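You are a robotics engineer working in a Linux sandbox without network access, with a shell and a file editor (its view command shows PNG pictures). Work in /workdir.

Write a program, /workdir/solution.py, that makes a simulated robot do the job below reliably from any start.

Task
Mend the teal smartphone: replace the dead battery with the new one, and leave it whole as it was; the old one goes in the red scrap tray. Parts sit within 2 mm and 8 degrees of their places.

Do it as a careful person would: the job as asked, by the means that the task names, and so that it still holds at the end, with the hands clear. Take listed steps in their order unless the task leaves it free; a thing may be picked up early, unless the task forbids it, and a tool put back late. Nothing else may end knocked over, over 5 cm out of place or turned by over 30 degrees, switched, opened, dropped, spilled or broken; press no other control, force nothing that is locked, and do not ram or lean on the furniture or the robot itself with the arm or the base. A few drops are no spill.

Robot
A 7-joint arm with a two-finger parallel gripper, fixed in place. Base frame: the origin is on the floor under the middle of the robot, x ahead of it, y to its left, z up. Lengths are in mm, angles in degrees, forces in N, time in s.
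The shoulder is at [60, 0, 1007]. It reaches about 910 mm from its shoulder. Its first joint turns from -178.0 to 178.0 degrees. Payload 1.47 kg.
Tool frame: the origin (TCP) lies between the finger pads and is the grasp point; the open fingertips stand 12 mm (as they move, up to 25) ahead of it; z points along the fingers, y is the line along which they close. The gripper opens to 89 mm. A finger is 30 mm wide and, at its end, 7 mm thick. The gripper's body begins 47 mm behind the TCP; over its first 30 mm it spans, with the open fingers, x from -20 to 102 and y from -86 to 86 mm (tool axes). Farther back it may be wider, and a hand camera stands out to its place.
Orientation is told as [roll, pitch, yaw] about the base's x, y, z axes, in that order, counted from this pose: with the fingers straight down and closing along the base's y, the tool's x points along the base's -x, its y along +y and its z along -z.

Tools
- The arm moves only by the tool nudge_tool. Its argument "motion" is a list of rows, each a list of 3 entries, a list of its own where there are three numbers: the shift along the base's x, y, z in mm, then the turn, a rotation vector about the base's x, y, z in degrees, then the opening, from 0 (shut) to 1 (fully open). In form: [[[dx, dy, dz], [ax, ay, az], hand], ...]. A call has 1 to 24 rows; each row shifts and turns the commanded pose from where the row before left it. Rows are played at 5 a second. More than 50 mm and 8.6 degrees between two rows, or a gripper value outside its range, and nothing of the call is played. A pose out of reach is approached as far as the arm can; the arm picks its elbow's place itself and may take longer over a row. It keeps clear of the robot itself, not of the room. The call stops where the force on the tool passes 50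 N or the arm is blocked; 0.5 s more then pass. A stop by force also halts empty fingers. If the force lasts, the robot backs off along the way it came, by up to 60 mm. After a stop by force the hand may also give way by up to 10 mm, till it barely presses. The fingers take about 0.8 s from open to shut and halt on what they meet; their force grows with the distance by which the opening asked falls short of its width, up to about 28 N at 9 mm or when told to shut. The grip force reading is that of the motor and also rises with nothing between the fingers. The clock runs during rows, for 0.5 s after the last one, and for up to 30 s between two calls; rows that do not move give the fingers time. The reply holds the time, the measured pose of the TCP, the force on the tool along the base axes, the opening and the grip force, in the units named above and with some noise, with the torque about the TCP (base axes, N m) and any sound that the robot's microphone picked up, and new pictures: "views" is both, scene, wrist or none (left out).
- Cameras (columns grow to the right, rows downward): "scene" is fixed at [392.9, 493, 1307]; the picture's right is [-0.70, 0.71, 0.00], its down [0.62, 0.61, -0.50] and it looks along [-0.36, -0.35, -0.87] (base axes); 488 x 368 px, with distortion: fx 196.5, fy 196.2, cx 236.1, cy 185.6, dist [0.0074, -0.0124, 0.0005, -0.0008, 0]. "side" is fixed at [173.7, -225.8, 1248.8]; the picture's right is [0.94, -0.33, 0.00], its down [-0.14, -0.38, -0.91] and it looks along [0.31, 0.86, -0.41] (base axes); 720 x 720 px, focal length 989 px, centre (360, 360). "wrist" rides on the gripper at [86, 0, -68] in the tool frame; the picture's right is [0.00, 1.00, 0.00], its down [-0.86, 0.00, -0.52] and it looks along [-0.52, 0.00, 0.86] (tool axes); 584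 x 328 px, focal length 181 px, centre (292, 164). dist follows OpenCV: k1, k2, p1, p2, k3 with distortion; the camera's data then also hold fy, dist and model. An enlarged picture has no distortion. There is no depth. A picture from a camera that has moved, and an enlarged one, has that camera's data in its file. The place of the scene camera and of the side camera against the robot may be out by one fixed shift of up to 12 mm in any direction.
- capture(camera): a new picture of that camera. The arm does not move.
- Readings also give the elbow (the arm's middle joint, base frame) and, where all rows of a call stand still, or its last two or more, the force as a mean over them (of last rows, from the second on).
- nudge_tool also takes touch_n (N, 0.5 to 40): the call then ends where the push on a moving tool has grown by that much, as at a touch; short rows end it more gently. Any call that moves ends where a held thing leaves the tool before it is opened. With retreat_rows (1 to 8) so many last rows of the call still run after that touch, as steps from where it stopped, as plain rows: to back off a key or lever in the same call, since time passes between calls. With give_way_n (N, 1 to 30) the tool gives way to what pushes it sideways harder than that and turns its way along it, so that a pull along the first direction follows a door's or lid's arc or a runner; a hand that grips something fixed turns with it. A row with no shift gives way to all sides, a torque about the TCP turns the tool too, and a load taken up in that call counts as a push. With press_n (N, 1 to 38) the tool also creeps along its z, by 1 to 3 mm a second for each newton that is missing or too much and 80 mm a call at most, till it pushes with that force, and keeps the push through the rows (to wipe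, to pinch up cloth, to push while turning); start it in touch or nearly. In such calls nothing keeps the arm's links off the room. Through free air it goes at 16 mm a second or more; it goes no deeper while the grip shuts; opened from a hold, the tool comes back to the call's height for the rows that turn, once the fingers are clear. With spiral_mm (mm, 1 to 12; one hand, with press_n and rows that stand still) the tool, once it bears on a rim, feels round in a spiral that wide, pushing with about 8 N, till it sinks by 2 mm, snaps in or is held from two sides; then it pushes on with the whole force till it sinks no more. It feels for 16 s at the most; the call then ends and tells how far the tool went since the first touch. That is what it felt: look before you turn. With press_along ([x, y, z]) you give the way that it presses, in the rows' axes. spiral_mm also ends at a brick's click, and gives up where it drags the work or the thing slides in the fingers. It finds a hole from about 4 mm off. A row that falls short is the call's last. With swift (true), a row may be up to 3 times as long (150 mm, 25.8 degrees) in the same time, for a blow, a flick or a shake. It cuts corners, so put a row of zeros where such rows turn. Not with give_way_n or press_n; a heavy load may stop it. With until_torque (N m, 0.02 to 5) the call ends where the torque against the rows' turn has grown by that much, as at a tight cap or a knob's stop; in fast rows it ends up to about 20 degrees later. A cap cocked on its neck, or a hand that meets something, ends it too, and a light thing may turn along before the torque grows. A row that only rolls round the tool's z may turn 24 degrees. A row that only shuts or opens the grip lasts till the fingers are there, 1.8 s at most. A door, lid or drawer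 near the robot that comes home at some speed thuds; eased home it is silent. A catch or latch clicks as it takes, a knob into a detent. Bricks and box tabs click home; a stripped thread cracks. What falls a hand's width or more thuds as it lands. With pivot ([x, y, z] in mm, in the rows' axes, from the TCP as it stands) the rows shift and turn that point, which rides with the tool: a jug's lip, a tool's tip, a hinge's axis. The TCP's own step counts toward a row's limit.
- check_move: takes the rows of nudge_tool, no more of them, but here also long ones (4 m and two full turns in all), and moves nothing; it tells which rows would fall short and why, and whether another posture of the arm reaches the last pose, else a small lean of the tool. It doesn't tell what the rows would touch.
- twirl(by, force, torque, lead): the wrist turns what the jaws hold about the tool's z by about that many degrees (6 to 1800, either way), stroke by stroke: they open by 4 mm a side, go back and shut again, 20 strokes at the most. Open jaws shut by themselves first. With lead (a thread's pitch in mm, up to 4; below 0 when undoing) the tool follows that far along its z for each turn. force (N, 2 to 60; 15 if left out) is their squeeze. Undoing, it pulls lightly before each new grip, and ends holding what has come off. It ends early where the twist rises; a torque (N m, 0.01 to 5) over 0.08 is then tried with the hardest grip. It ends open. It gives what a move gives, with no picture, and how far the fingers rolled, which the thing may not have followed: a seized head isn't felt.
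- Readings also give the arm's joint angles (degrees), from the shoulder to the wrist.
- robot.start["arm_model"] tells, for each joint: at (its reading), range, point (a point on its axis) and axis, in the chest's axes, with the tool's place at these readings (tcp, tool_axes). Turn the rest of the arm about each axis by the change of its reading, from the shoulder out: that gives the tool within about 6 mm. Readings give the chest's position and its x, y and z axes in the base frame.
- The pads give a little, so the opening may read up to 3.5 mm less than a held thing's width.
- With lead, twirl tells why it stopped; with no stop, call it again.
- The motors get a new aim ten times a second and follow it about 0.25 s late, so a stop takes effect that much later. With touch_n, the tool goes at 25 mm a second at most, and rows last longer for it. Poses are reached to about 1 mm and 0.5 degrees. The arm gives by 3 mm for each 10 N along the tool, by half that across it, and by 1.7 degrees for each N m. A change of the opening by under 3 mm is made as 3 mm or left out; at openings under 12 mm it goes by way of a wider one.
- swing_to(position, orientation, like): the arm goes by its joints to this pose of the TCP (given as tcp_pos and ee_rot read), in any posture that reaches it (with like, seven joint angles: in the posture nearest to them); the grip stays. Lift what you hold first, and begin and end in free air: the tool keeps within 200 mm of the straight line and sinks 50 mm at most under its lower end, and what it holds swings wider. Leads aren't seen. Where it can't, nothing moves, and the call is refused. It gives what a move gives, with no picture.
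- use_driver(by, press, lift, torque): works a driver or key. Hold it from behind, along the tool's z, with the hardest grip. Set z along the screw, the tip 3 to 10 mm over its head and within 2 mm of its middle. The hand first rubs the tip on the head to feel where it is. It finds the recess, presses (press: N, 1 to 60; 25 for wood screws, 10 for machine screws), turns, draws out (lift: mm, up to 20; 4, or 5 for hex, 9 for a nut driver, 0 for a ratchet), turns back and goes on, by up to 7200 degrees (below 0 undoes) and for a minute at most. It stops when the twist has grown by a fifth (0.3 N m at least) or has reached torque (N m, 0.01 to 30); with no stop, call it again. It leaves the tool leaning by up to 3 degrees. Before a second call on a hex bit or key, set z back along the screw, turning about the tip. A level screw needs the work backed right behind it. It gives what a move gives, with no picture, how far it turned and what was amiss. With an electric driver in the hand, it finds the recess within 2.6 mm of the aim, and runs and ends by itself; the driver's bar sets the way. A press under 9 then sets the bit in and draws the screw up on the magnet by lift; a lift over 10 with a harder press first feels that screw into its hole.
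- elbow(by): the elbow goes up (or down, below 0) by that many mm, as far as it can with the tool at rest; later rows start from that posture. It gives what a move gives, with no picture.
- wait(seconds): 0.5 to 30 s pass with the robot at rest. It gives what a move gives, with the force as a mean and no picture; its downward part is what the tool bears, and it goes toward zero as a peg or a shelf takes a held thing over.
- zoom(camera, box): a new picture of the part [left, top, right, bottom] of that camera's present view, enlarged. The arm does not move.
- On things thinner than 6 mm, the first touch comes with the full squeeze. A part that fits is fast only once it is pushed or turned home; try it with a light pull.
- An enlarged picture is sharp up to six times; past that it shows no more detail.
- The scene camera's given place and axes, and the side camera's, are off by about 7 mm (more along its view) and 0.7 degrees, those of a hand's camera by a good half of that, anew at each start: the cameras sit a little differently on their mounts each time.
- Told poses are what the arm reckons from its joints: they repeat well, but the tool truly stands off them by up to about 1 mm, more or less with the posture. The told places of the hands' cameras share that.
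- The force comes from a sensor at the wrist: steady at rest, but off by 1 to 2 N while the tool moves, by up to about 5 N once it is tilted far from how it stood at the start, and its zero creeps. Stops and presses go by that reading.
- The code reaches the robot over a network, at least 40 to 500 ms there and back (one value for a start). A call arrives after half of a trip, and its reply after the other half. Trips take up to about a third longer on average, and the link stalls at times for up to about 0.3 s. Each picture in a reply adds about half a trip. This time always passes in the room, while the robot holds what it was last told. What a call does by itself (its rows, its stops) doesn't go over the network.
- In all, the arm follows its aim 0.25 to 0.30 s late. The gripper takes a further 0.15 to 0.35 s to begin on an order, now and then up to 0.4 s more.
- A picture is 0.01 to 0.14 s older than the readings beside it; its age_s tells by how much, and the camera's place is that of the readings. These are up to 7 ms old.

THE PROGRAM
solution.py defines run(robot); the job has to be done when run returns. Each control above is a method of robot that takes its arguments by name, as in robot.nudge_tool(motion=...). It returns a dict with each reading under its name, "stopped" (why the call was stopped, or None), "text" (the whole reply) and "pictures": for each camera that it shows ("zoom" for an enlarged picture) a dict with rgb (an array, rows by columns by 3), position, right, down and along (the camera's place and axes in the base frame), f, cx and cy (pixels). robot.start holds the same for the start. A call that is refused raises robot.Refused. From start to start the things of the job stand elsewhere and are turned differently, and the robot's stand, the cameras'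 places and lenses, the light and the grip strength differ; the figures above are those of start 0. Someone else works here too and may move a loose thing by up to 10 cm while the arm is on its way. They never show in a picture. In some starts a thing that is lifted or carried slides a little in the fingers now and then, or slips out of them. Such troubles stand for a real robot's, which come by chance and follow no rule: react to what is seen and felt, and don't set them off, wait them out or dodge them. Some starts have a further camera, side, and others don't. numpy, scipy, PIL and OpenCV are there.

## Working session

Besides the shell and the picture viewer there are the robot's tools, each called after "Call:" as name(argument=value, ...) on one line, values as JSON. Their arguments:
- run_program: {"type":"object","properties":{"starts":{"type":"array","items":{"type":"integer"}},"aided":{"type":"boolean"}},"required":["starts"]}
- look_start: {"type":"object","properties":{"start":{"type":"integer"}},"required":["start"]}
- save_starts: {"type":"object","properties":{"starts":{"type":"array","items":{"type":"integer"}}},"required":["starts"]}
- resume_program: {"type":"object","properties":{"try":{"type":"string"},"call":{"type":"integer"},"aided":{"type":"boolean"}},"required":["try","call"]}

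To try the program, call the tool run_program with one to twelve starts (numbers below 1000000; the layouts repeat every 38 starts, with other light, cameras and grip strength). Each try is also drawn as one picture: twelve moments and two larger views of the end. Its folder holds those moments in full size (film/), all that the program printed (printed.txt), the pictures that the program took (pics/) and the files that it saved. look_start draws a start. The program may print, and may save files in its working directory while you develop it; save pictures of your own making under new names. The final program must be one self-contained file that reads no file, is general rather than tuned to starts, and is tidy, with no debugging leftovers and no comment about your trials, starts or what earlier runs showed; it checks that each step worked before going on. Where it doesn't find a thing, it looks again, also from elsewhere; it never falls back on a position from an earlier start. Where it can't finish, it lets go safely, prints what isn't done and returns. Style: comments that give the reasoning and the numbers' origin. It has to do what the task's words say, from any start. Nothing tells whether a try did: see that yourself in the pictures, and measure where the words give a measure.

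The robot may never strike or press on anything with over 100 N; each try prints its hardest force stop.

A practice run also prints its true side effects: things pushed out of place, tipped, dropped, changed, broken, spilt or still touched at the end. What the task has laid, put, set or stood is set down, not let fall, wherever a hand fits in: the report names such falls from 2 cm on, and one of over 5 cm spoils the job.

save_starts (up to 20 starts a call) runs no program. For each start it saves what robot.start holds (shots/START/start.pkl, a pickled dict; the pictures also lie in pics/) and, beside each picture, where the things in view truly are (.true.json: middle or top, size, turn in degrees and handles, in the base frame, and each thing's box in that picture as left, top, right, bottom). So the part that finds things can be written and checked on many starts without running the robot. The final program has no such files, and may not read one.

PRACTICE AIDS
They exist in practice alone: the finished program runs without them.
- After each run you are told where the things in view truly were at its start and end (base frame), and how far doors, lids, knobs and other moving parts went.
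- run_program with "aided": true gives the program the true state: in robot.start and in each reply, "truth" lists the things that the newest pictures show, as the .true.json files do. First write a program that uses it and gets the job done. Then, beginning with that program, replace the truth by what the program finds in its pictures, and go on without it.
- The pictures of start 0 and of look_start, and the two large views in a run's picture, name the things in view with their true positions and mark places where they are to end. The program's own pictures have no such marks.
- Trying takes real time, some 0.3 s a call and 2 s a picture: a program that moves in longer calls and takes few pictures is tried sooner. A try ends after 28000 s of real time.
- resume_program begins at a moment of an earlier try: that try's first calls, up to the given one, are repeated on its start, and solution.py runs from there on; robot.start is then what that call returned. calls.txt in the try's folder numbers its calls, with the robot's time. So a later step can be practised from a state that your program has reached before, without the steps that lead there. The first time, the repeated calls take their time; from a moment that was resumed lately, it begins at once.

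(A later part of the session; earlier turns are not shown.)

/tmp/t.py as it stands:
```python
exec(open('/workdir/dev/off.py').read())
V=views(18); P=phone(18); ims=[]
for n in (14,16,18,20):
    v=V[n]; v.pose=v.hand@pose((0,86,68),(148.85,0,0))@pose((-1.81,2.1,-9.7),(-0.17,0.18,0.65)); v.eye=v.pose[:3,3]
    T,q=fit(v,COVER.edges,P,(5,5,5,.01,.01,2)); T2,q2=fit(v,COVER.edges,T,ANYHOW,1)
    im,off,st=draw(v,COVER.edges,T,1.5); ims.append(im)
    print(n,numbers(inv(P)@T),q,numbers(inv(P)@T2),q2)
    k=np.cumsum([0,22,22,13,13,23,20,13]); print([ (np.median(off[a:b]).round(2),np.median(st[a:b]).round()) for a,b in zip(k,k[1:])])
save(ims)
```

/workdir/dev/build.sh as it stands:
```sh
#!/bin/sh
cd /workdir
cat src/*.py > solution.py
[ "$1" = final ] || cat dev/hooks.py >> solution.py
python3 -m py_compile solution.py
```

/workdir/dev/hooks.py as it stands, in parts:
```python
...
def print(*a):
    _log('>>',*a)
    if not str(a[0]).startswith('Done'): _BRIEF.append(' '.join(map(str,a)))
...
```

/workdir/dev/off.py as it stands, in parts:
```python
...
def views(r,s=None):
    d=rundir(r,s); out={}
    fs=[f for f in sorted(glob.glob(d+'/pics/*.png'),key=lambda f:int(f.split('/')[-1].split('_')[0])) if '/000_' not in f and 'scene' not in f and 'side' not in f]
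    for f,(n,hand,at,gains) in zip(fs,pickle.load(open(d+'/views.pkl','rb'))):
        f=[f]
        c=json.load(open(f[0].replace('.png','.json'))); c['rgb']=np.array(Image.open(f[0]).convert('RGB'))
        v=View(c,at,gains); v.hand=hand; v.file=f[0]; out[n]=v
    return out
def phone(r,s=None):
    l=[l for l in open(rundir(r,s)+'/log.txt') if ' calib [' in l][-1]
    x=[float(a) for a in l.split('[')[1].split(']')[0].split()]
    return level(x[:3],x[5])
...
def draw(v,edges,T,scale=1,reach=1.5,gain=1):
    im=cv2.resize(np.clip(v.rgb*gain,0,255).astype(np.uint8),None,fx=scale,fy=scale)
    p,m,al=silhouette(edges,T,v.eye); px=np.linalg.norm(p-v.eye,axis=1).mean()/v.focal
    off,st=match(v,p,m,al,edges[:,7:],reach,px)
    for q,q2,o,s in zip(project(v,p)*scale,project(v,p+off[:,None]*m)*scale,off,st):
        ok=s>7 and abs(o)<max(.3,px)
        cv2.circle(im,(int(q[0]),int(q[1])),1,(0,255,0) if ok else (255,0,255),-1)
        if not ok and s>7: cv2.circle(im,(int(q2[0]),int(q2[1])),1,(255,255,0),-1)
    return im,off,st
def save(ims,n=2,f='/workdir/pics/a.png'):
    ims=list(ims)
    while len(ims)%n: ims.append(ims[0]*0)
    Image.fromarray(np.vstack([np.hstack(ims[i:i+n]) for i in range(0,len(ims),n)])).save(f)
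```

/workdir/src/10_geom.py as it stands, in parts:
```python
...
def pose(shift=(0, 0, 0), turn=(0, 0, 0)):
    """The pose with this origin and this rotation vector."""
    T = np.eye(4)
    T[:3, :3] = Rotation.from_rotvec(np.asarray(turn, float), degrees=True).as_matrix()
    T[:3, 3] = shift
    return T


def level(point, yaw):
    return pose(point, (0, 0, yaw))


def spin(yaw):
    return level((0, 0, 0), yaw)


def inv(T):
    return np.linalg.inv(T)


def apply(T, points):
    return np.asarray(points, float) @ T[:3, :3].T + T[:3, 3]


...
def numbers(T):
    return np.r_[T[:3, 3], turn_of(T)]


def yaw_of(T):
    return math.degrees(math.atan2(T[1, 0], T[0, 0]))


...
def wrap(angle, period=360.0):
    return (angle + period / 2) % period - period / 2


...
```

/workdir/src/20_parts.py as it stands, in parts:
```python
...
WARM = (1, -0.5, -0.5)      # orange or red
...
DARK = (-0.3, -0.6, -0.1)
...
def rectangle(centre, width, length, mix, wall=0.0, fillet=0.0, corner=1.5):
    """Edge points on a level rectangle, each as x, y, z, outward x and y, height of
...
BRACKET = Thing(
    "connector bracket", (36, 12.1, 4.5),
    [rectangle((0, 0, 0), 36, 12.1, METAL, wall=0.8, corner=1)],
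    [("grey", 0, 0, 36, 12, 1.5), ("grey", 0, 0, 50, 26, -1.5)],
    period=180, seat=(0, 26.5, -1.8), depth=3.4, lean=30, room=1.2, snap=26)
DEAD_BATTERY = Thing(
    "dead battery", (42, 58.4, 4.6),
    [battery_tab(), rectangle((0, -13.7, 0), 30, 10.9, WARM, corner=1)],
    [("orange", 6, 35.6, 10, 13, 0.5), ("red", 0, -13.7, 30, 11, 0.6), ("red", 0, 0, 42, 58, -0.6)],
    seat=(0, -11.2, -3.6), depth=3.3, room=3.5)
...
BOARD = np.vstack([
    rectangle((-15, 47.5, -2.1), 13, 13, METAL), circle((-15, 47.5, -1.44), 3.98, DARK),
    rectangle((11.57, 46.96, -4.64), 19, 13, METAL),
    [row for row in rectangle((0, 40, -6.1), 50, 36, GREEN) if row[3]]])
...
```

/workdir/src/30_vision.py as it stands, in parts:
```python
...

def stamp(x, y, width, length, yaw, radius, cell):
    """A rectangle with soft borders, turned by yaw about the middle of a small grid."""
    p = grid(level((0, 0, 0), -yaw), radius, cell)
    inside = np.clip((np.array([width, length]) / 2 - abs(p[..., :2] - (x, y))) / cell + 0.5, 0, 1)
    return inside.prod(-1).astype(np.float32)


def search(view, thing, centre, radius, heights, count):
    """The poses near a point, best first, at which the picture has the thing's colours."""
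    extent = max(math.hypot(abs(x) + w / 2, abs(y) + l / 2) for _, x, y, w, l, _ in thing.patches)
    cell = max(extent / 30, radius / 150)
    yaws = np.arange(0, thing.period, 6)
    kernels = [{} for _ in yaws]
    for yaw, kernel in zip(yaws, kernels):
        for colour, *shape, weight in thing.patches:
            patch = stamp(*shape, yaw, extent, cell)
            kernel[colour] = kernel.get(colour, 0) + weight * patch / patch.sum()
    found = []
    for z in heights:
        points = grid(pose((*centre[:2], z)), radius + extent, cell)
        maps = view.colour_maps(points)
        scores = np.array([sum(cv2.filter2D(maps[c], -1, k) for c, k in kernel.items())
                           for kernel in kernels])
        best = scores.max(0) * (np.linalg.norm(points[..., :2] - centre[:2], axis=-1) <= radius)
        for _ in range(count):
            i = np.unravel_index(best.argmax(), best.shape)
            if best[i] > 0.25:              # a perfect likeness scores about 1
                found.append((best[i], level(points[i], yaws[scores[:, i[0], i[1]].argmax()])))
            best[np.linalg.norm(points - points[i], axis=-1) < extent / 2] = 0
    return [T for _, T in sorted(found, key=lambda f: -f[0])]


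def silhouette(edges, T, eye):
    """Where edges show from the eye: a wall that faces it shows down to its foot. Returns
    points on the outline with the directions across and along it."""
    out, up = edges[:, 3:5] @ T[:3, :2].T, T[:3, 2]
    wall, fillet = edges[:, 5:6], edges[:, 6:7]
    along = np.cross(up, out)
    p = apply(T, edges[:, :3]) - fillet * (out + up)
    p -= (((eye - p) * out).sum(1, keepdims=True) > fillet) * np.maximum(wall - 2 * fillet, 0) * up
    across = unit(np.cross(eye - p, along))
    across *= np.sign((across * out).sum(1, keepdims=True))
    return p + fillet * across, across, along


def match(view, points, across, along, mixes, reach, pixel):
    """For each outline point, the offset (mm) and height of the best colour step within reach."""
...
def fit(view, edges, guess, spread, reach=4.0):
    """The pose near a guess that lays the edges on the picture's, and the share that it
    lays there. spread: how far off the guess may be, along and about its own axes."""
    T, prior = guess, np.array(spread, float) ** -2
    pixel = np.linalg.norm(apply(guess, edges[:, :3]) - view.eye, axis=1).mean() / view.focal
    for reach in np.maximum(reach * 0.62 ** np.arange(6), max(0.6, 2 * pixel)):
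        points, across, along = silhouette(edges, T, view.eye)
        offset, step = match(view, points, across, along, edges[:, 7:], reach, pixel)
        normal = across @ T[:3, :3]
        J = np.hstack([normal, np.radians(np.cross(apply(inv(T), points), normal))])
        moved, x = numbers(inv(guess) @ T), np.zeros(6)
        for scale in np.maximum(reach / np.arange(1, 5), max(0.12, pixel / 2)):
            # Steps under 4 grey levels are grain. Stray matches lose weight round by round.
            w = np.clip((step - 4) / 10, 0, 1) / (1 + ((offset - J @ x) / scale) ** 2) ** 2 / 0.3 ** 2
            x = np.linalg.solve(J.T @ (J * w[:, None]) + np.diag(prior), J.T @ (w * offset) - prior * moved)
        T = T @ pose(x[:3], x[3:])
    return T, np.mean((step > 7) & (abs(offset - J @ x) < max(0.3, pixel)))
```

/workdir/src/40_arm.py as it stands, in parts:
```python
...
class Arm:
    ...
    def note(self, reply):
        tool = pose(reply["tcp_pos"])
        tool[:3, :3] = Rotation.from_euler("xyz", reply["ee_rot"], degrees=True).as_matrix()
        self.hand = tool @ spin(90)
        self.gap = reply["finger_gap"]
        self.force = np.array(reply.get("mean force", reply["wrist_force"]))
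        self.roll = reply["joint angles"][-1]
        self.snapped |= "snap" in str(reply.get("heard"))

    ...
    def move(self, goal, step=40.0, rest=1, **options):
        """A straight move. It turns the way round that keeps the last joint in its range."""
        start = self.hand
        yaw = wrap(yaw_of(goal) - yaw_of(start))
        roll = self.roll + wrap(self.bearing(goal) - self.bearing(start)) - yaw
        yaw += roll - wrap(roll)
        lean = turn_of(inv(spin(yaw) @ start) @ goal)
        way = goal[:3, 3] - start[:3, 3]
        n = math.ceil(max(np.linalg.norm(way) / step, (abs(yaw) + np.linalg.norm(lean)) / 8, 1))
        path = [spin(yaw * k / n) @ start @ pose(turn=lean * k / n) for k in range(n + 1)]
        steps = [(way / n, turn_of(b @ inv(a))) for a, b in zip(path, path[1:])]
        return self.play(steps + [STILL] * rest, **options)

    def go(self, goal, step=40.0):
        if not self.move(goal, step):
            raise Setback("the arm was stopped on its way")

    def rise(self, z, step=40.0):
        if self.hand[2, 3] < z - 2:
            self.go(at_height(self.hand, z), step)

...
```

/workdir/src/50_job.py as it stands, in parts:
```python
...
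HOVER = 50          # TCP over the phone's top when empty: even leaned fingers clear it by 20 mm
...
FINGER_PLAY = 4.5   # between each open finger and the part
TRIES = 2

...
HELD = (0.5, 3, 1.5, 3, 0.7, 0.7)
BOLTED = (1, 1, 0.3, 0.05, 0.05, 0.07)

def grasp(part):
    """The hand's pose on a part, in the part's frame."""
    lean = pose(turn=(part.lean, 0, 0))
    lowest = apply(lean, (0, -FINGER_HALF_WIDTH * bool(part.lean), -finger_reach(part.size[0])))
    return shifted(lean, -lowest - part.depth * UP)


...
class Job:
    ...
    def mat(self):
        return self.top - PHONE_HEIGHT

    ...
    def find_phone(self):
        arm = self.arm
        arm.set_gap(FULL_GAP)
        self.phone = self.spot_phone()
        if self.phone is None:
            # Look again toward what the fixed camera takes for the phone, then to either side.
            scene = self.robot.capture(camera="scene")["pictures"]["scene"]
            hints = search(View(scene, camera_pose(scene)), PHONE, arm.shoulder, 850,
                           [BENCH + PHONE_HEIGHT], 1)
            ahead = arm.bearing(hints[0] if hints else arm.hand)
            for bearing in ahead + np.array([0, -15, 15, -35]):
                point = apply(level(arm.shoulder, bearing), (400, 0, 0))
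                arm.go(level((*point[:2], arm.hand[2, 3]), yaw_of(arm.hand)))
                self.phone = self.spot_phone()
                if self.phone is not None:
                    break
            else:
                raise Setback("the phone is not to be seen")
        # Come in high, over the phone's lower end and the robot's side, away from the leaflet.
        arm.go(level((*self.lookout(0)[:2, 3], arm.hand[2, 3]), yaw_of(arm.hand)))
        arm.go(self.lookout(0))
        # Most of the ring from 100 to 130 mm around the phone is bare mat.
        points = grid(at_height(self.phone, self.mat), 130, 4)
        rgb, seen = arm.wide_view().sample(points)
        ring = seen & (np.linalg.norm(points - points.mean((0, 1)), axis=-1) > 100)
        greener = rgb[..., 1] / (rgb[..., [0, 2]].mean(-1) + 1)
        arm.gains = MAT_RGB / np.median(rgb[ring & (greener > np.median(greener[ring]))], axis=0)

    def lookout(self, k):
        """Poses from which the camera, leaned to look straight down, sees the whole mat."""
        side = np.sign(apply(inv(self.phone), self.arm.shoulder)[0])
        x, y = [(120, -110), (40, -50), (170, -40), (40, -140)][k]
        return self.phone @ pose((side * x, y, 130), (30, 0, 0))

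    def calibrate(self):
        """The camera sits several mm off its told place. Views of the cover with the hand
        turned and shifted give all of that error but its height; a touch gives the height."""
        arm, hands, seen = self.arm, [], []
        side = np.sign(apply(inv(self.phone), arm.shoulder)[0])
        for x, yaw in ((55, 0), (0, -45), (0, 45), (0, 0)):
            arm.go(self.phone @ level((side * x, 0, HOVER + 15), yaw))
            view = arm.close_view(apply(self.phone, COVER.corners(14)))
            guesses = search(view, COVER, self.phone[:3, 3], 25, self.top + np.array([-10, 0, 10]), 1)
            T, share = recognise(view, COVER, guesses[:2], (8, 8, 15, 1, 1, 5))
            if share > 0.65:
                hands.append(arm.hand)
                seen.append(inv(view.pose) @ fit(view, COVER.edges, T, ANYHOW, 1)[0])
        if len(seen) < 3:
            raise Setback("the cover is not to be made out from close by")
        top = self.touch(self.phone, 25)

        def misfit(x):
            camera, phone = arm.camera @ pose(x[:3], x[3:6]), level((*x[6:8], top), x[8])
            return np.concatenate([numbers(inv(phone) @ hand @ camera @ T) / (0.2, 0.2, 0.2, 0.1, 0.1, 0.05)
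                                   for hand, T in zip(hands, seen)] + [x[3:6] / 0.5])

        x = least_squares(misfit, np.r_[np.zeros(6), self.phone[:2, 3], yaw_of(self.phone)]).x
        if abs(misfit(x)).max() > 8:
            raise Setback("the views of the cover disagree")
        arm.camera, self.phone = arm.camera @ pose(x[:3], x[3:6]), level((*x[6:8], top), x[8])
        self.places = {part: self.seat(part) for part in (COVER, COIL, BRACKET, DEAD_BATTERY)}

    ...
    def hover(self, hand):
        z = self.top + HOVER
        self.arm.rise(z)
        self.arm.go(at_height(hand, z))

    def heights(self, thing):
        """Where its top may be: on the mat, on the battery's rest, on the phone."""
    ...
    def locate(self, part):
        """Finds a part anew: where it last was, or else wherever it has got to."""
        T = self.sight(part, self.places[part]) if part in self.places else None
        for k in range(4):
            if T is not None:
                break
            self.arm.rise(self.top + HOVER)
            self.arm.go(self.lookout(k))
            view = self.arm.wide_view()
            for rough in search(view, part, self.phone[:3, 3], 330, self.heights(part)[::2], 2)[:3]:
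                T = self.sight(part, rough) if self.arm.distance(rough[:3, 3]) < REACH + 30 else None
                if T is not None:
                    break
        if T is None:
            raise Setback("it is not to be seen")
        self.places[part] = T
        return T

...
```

View /workdir/pics/a.png

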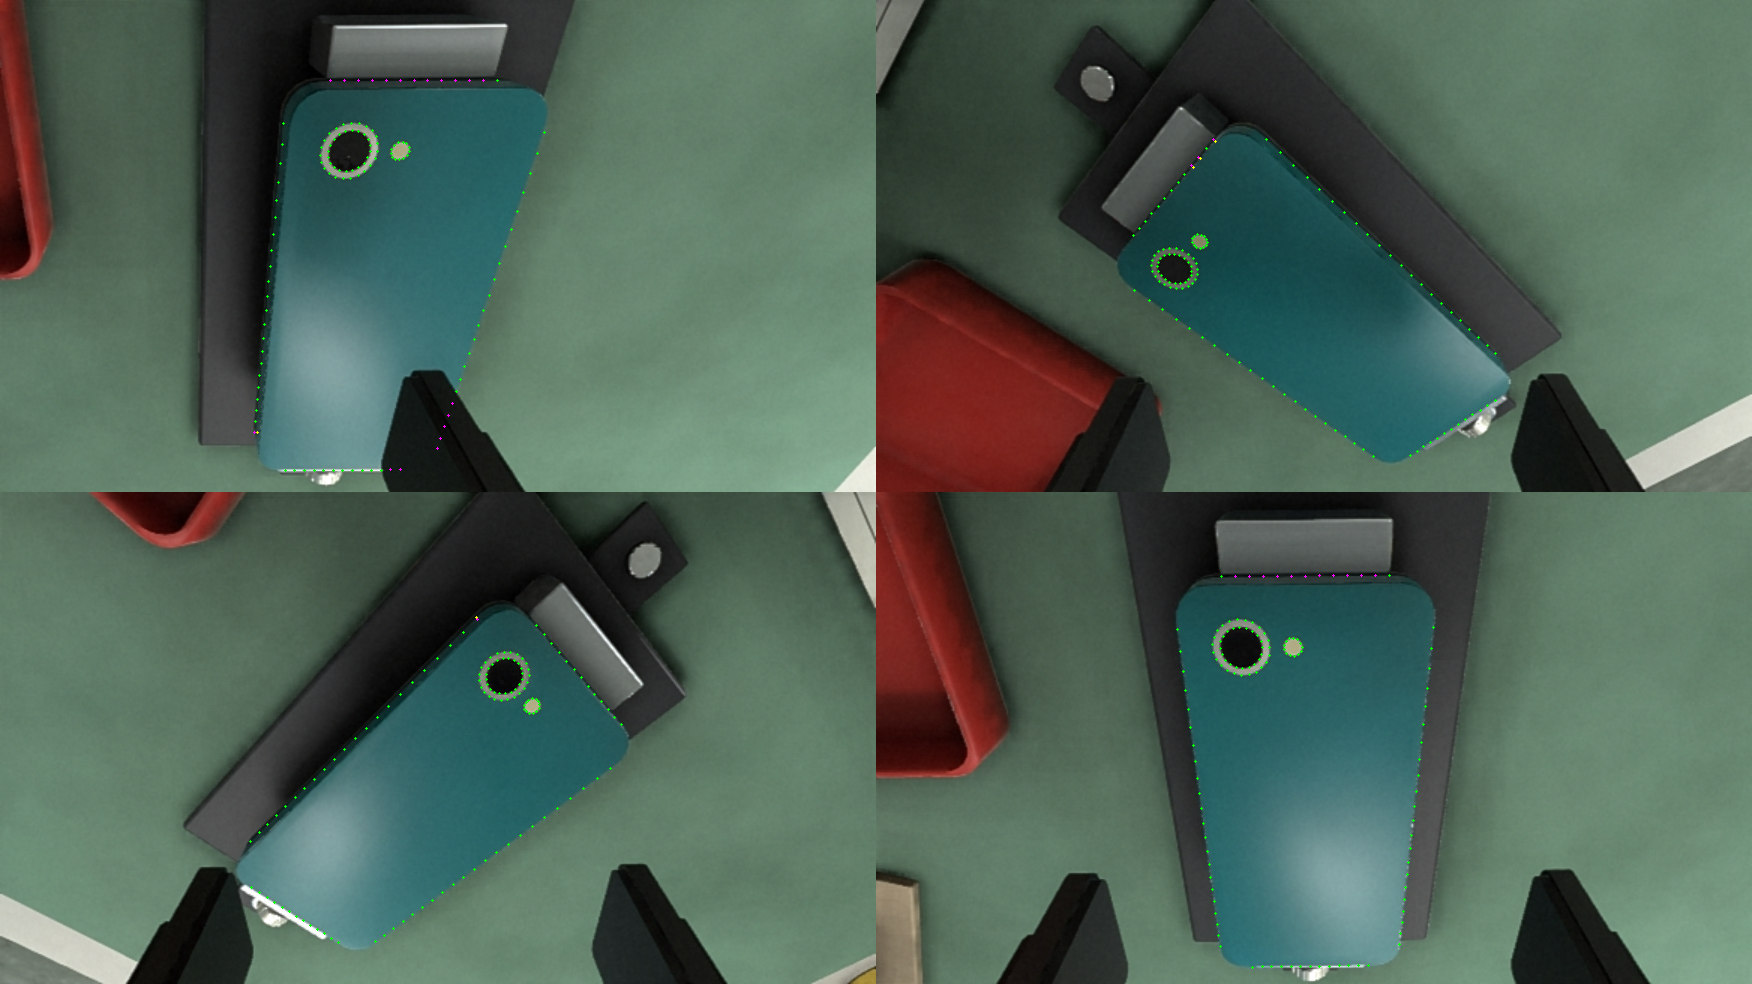

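```bash
cd /workdir; python3 - <<'E'
s=open('src/30_vision.py').read()
s=s.replace('''    """Where edges show from the eye: a wall that faces it shows down to its foot. Returns
    points on the outline with the directions across and along it."""''','''    """Where edges show from the eye: a wall that faces it shows down to its foot. Returns
    points on the outline, the directions across and along it, and how far to trust each
    point: a wall's foot lies in shadow and seems up to 0.4 mm off."""''')
s=s.replace('''    p -= (((eye - p) * out).sum(1, keepdims=True) > fillet) * np.maximum(wall - 2 * fillet, 0) * up
''','''    foot = (((eye - p) * out).sum(1, keepdims=True) > fillet) * np.maximum(wall - 2 * fillet, 0)
    p -= foot * up
''')
s=s.replace("    return p + fillet * across, across, along","    return p + fillet * across, across, along, np.where(foot[:, 0] > 1.5, 0.1, 1)")
s=s.replace("points, across, along = silhouette","points, across, along, trust = silhouette")
s=s.replace("w = np.clip((step - 4) / 10, 0, 1) / (1 + ((offset - J @ x) / scale) ** 2) ** 2 / 0.3 ** 2","w = trust * np.clip((step - 4) / 10, 0, 1) / (1 + ((offset - J @ x) / scale) ** 2) ** 2 / 0.3 ** 2")
# faster search
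s=s.replace('''def stamp(x, y, width, length, yaw, radius, cell):''','''def stamp(x, y, width, length, yaw, radius, cell):''')
s=s.replace("cell = max(extent / 30, radius / 150)","cell = max(max(thing.size) / 30, radius / 120)")
open('src/30_vision.py','w').write(s)
s=open('dev/off.py').read()
s=s.replace("p,m,al=silhouette","p,m,al,_=silhouette")
open('dev/off.py','w').write(s)

s=open('src/40_arm.py').read()
s=s.replace('''        self.roll = reply["joint angles"][-1]
''','''        self.joints = np.array(reply["joint angles"])
''')
s=s.replace("roll = self.roll + wrap","roll = self.joints[6] + wrap")
s=s.replace('''    def rise(self''','''    def untwist(self):
        """Brings the elbow back over the line from shoulder to hand. It wanders some 20 degrees
        a round trip, and from far out it may whip round when the hand nears the robot. Each
        swing takes back 30 degrees at most, which keeps the (upright) hand within about 10 mm."""
        for _ in range(6):
            q, bearing = self.joints, self.bearing(self.hand)
            if abs(q[2]) < 10:
                return
            upright = (bearing, q[1] * math.cos(math.radians(q[2])), 0, q[3], 0, q[5],
                       wrap(bearing - yaw_of(self.hand) - 90))
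            like = q + (upright - q) * min(1, 30 / abs(q[2]))
            angles = Rotation.from_matrix((self.hand @ spin(-90))[:3, :3]).as_euler("xyz", degrees=True)
            try:
                self.note(self.robot.swing_to(position=self.hand[:3, 3].tolist(),
                                              orientation=angles.tolist(), like=like.tolist()))
            except self.robot.Refused:
                return

    def rise(self''')
open('src/40_arm.py','w').write(s)

s=open('src/50_job.py').read()
a=s.index("    def lookout(self, k):"); b=s.index("    def calibrate(self):")
s=s[:a]+'''    def beside(self, x, y, z, yaw=0):
        """A pose in the phone's frame, with x counted toward the robot."""
        side = np.sign(apply(inv(self.phone), self.arm.shoulder)[0])
        return self.phone @ level((side * x, y, z), yaw)

    def look_out(self, k):
        """Goes up to one of a few poses from which the camera sees the whole mat."""
        self.arm.rise(self.top + HOVER)
        self.arm.go(self.beside(*LOOKOUTS[k]))
        self.arm.untwist()

'''+s[b:]
s=s.replace('''        arm.go(level((*self.lookout(0)[:2, 3], arm.hand[2, 3]), yaw_of(arm.hand)))
        arm.go(self.lookout(0))
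''','''        arm.go(level((*self.beside(80, -40, 0)[:2, 3], arm.hand[2, 3]), yaw_of(arm.hand)))
        self.look_out(0)
''')
s=s.replace('''        side = np.sign(apply(inv(self.phone), arm.shoulder)[0])
        for x, yaw in ((55, 0), (0, -45), (0, 45), (0, 0)):
            arm.go(self.phone @ level((side * x, 0, HOVER + 15), yaw))
''','''        for x, y, yaw in ((0, -45, 0), (0, 0, -45), (0, 0, 45), (25, 0, 0), (0, 0, 0)):
            arm.go(self.beside(x, y, HOVER + 15, yaw))
''')
s=s.replace("(0.2, 0.2, 0.2, 0.1, 0.1, 0.05)","(0.2, 0.2, 0.3, 0.12, 0.25, 0.2)")
s=s.replace("if len(seen) < 3:","if len(seen) < 4:")
s=s.replace('''            self.arm.rise(self.top + HOVER)
            self.arm.go(self.lookout(k))
''','''            self.look_out(k)
''')
s=s.replace("BOLTED = (1, 1, 0.3, 0.05, 0.05, 0.07)","BOLTED = (1, 1, 0.3, 0.1, 0.1, 0.25)")
s=s.replace("TRIES = 2","TRIES = 3\nLOOKOUTS = [(50, -20, 140, 0), (120, -60, 140, 0), (130, 20, 140, -90), (60, -120, 140, -45)]")
s=s.replace('''        z = self.top + HOVER
        self.arm.rise(z)
''','''        z = self.top + HOVER
        if abs(self.arm.joints[2]) > 35:
            self.look_out(0)
        self.arm.rise(z)
''')
open('src/50_job.py','w').write(s)
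E
python3 /tmp/t.py | sed 's/np.float..//g' | grep -v '^\['; dev/build.sh
```

```text
14 [-0.28  0.01  0.31 -0.    0.   -0.16] 0.8253968253968254 [ 0.03 -0.19 -0.16 -0.33  0.09 -0.1 ] 0.8333333333333334
16 [ 0.15 -0.05  0.19 -0.   -0.    0.35] 0.9444444444444444 [ 0.01 -0.08  0.16 -0.04 -0.44  0.32] 0.9603174603174603
18 [ 0.39  0.07 -0.85 -0.   -0.   -0.03] 0.9444444444444444 [ 0.46  0.01 -1.1  -0.2  -0.33 -0.17] 0.9365079365079365
20 [-0.1  -0.01  0.1  -0.    0.    0.06] 0.9126984126984127 [-0.1  -0.05  0.02 -0.12  0.05  0.07] 0.9126984126984127
```

Call:
run_program(starts=[8])

```text
start 8: the program ran to its end; ended at 227 s after 137 calls; force stops 0; side effects: none; picture: runs/021_start8/film.png
truly, at the start (base frame, mm): new battery middle [233.0, 279.0, 754.0], turned 26.0 degrees; smartphone cover middle [318.0, 474.0, 775.0], turned 45.0 degrees; red scrap tray top [166.0, 407.0, 744.0], turned 45.0 degrees; battery rest middle [236.0, 274.0, 746.0], turned 26.0 degrees; scrap tray middle [166.0, 407.0, 752.0], turned 45.0 degrees
truly, at the end (base frame, mm): new battery middle [233.0, 279.0, 754.0], turned 26.0 degrees; coil plate middle [274.0, 383.0, 743.0], turned 45.0 degrees; connector bracket middle [362.0, 360.0, 742.0], turned 45.0 degrees; smartphone cover middle [390.0, 547.0, 744.0], turned 45.0 degrees; dead battery middle [322.0, 470.0, 773.0], turned 45.0 degrees; red scrap tray top [166.0, 407.0, 744.0], turned 45.0 degrees; scrap tray middle [166.0, 407.0, 752.0], turned 45.0 degrees; smartphone leaflet middle [160.0, 653.0, 873.0], turned 44.0 degrees; battery rest middle [236.0, 274.0, 746.0], turned 26.0 degrees; polishing cloth middle [546.0, 725.0, 758.0], its own corners [[602.0, 713.0, 741.0],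 [589.0, 792.0, 751.0], [419.0, 720.0, 741.0], [561.0, 664.0, 741.0]], 24% lying open
Setback (put the dead battery in the scrap tray): the fingers did not close on it | Setback (put the dead battery in the scrap tray): the fingers did not close on it | Setback (put the dead battery in the scrap tray): the fingers did not close on it | Not done: put the dead battery in the scrap tray; fit the new battery; refit the connector bracket; refit the coil plate; refit the cover cpu 37
```

```bash
cd /workdir; cat $(ls -d runs/* | tail -1)/log.txt | grep -v ' st \[' | cut -c1-220
```

```text
     1 #5   spot None (0.31, 0.35, 36, 0.1)
    21 #9   spot [320.94 474.   763.47   0.     0.    44.75] (0.99, 1.0, 12, 0.02)
    35 #14  gains [1.31 1.37 1.39]
    35 #14  >> Done: find the phone
    61 #29  touch 15.27 F [ 0.09 -0.28  0.64]
    61 #29  ba max 3.0 rms 1.14 [-0.1 -0.1 -0.2  2.6  3.   0.2  0.9  0.   0.9 -1.  -1.9  1.3  0.7  0.7 -2.2 -0.9 -1.2 -1.2 -1.5  0.3  1.4 -0.5  1.  -0.5 -0.  -0.9  0.1 -0.8 -0.5  0.2 -0.2  0.9  1. ]
    61 #29  calib [317.96 474.29 778.74   0.     0.    45.07] cam [ -2.18   2.03 -10.14  -0.1    0.38   0.44] (1.0, 1.0, 45, 0.91)
    61 #29  >> Done: calibrate the hand camera
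    66 #34  spot for cover [102.  -0. -31.   0.   0.  -0.]
    70 #37  sight cover [-0.08 -0.03 -0.03 -0.04  0.02  0.02] [0.91]
    76 #40    settle [ 0.18  0.21  0.06 -0.06 -0.02  0.21] F [-0.1  0.2  0.2]
    79 #42    settle [-0.53 -0.07 -0.04 -0.06 -0.02  0.11] F [0.  0.3 0.3]
    82 #44  heard pop
    82 #44  picked cover [ 0.43  0.3  -0.46  0.06  0.12 -0.11] 59.2
    86 #47  grip cover [ 0.41  0.04 -0.55  0.01 -0.03 -0.06] [0.95] 59.2
    95 #52  released cover [102.24   0.01 -31.03  -0.1    0.07   0.07]
    98 #55  sight cover [102.37   0.36 -31.22  -0.1    0.01   0.04] [0.93]
    98 #55  >> Done: take off the cover
   102 #59  spot for coil plate [-96. -34. -33.   0.   0.  -0.]
   106 #62  sight coil plate [  0.15 -12.41  -2.19   0.08  -0.01  -0.01] (0.75, 0.75, 7, 0.59)
   112 #64    settle [ 0.3   0.25  0.14 -0.08  0.01  0.14] F [-0.1  0.2  0.3]
   116 #67    settle [-0.27  0.25  0.14 -0.08  0.01  0.14] F [0.1 0.3 0.1]
   120 #69  picked coil plate [ 0.27 -0.22 -0.24  0.08 -0.01 -0.14] 48.0
   123 #72  grip coil plate [ 0.4  -0.45  0.09  0.36 -0.14  0.3 ] [0.89] 48.0
   132 #77  released coil plate [-95.92 -33.68 -33.07  -0.14   0.06  -0.07]
   135 #80  sight coil plate [-95.54 -32.91 -33.47   0.06   0.03  -0.04] [0.93]
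   135 #80  >> Done: take out the coil plate
   139 #84  spot for connector bracket [ -50.  -112.   -34.5    0.     0.    -0. ]
   143 #87  sight connector bracket [-0.1  26.7  -2.13  0.02 -0.   -0.07] [0.97]
   148 #89    settle [ 0.02  0.14 -0.06  0.08 -0.1   0.17] F [0.4 0.1 0.6]
   149 #90    settle [-0.26  0.22 -0.22  0.08 -0.15  0.08] F [ 0.4 -0.1  0.6]
   151 #91  heard pop
   152 #92  picked connector bracket [ 0.34 -0.06  0.08  0.22 -0.18  0.2 ] 36.0
   156 #95  grip connector bracket [ 0.48 -0.65 -0.72  2.19 -0.26 -0.06] [0.92] 36.0
   165 #100 released connector bracket [ -49.72 -112.21  -33.86   -0.01   -0.17   -0.17]
   168 #103 sight connector bracket [ -49.22 -111.91  -35.82    0.     -0.18   -0.18] [1.0]
   168 #103 >> Done: take out the connector bracket
   172 #106 sight dead battery [-0.33 -5.44 -1.14 -0.01 -0.02  0.2 ] (0.59, 0.59, 13, 0.06)
   182 #111   settle [ 0.01  0.25 -0.77 -0.19 -0.08  0.03] F [0.3 0.1 0.4]
   184 #113   settle [-0.35 -0.38 -0.17  0.21  0.12  0.03] F [0.3 0.3 0. ]
   189 #115 >> Setback (put the dead battery in the scrap tray): the fingers did not close on it
   193 #119 sight dead battery [-0.48 -6.03 -1.21 -0.01 -0.06  0.23] (0.59, 0.61, 13, 0.06)
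   200 #121   settle [ 0.25 -0.22  0.29  0.11  0.06  0.1 ] F [0.2 0.  0.2]
   203 #124   settle [-0.53 -0.15  0.19  0.11  0.06  0.1 ] F [ 0.  -0.1  0.3]
   207 #126 >> Setback (put the dead battery in the scrap tray): the fingers did not close on it
   212 #130 sight dead battery [-0.38 -6.21 -0.97 -0.02 -0.09  0.25] (0.59, 0.61, 13, 0.06)
   220 #133   settle [-0.35 -0.26 -0.44  0.02 -0.01 -0.02] F [0.3 0.  0.5]
   221 #134   settle [-0.27 -0.33 -0.24  0.02 -0.01 -0.02] F [0.3 0.1 0.2]
   225 #136 >> Setback (put the dead battery in the scrap tray): the fingers did not close on it
   225 #136 >> Not done: put the dead battery in the scrap tray; fit the new battery; refit the connector bracket; refit the coil plate; refit the cover
```

```bash
cd /workdir; cat > /tmp/t.py <<'E'
exec(open('/workdir/dev/off.py').read())
V=views(21); P=phone(21); ims=[]
ims.append(draw(V[106],DEAD_BATTERY.edges,P@pose(DEAD_BATTERY.seat),1.5,gain=1.3)[0])
ims.append(draw(V[103],BRACKET.edges,P@level((-49.22,-111.91,-35.82),-.18),1.5,gain=1.3)[0])
ims.append(draw(V[95],BRACKET.edges,V[95].hand@inv(grasp(BRACKET))@pose([ 0.48,-0.65,-0.72],[2.19,-0.26,-0.06]),1.5,gain=1.3)[0])
ims.append(draw(V[87],BRACKET.edges,P@pose([-0.1,26.7,-2.13]),1.5,gain=1.3)[0])
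save(ims)
E
python3 /tmp/t.py
```

```text
(no output)
```

View /workdir/pics/a.png

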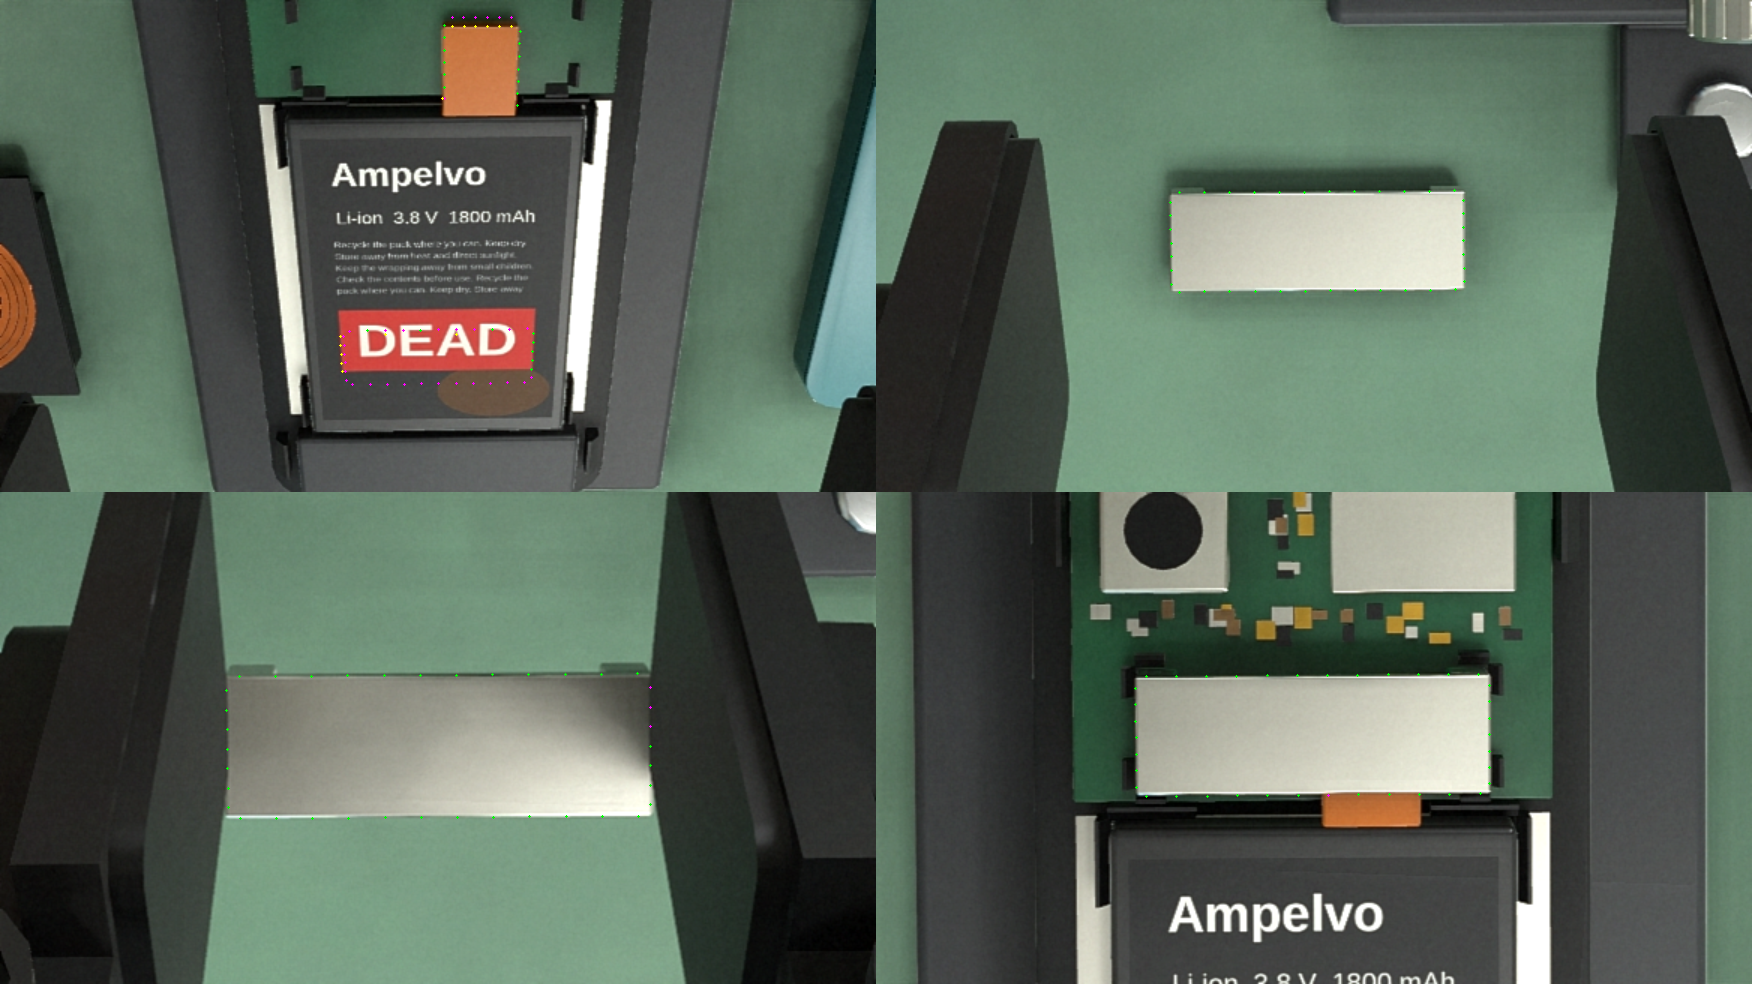

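```bash
cd /workdir; cat > /tmp/t.py <<'E'
exec(open('/workdir/dev/off.py').read())
V=views(21); P=phone(21)
def sides(v,T,e,reach):
    p,m,al,_=silhouette(e,T,v.eye); px=np.linalg.norm(p-v.eye,axis=1).mean()/v.focal
    off,st=match(v,p,m,al,e[:,7:],reach,px); out=(e[:,3:5]@T[:3,:2].T); off=off/(m*out).sum(1)
    r=[]
    for n in ((-1,0),(1,0),(0,1),(0,-1)):
        k=(e[:,3]==n[0])&(e[:,4]==n[1])
        if k.any(): r.append(f'{np.median((e[k,:2]@np.abs(n))+off[k]*sum(n)):.2f}({np.median(st[k]):.0f})')
    return ' '.join(r)
for n in (106,119,130):
    v=V[n]; B,q=fit(v,BOARD,P,BOLTED,2.5); T=B@pose(DEAD_BATTERY.seat); print(numbers(inv(P)@B),q)
    print('label',sides(v,T,rectangle((0,-10.3,0),30,13.5,(1,0,0)),2),'| tab',sides(v,T,rectangle((6,35.6,0),10,12.8,WARM),1.5),'| inner',sides(v,T,rectangle((0,0,0),37.5,52,DARK),1.5))
E
python3 /tmp/t.py
```

```text
[-0.27 -0.    0.04  0.    0.    0.01] 0.07
label -15.27(72) 15.34(69) -4.24(77) -16.33(73) | tab 0.94(49) 11.08(52) 41.69(32) 28.65(43) | inner -19.06(12) 19.11(27) 25.45(15) -26.70(24)
[-0.14 -0.    0.02  0.    0.    0.01] 0.1
label -15.51(72) 15.03(68) -4.89(76) -16.93(71) | tab 0.65(47) 10.77(49) 40.92(29) 27.89(41) | inner -19.27(12) 18.81(28) 24.70(18) -27.28(23)
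[ 0.01  0.    0.06  0.   -0.    0.  ] 0.1
label -15.57(73) 15.05(71) -5.22(78) -17.29(73) | tab 0.62(48) 10.73(50) 40.76(32) 27.68(42) | inner -19.35(11) 18.78(30) 24.43(21) -27.64(26)
```

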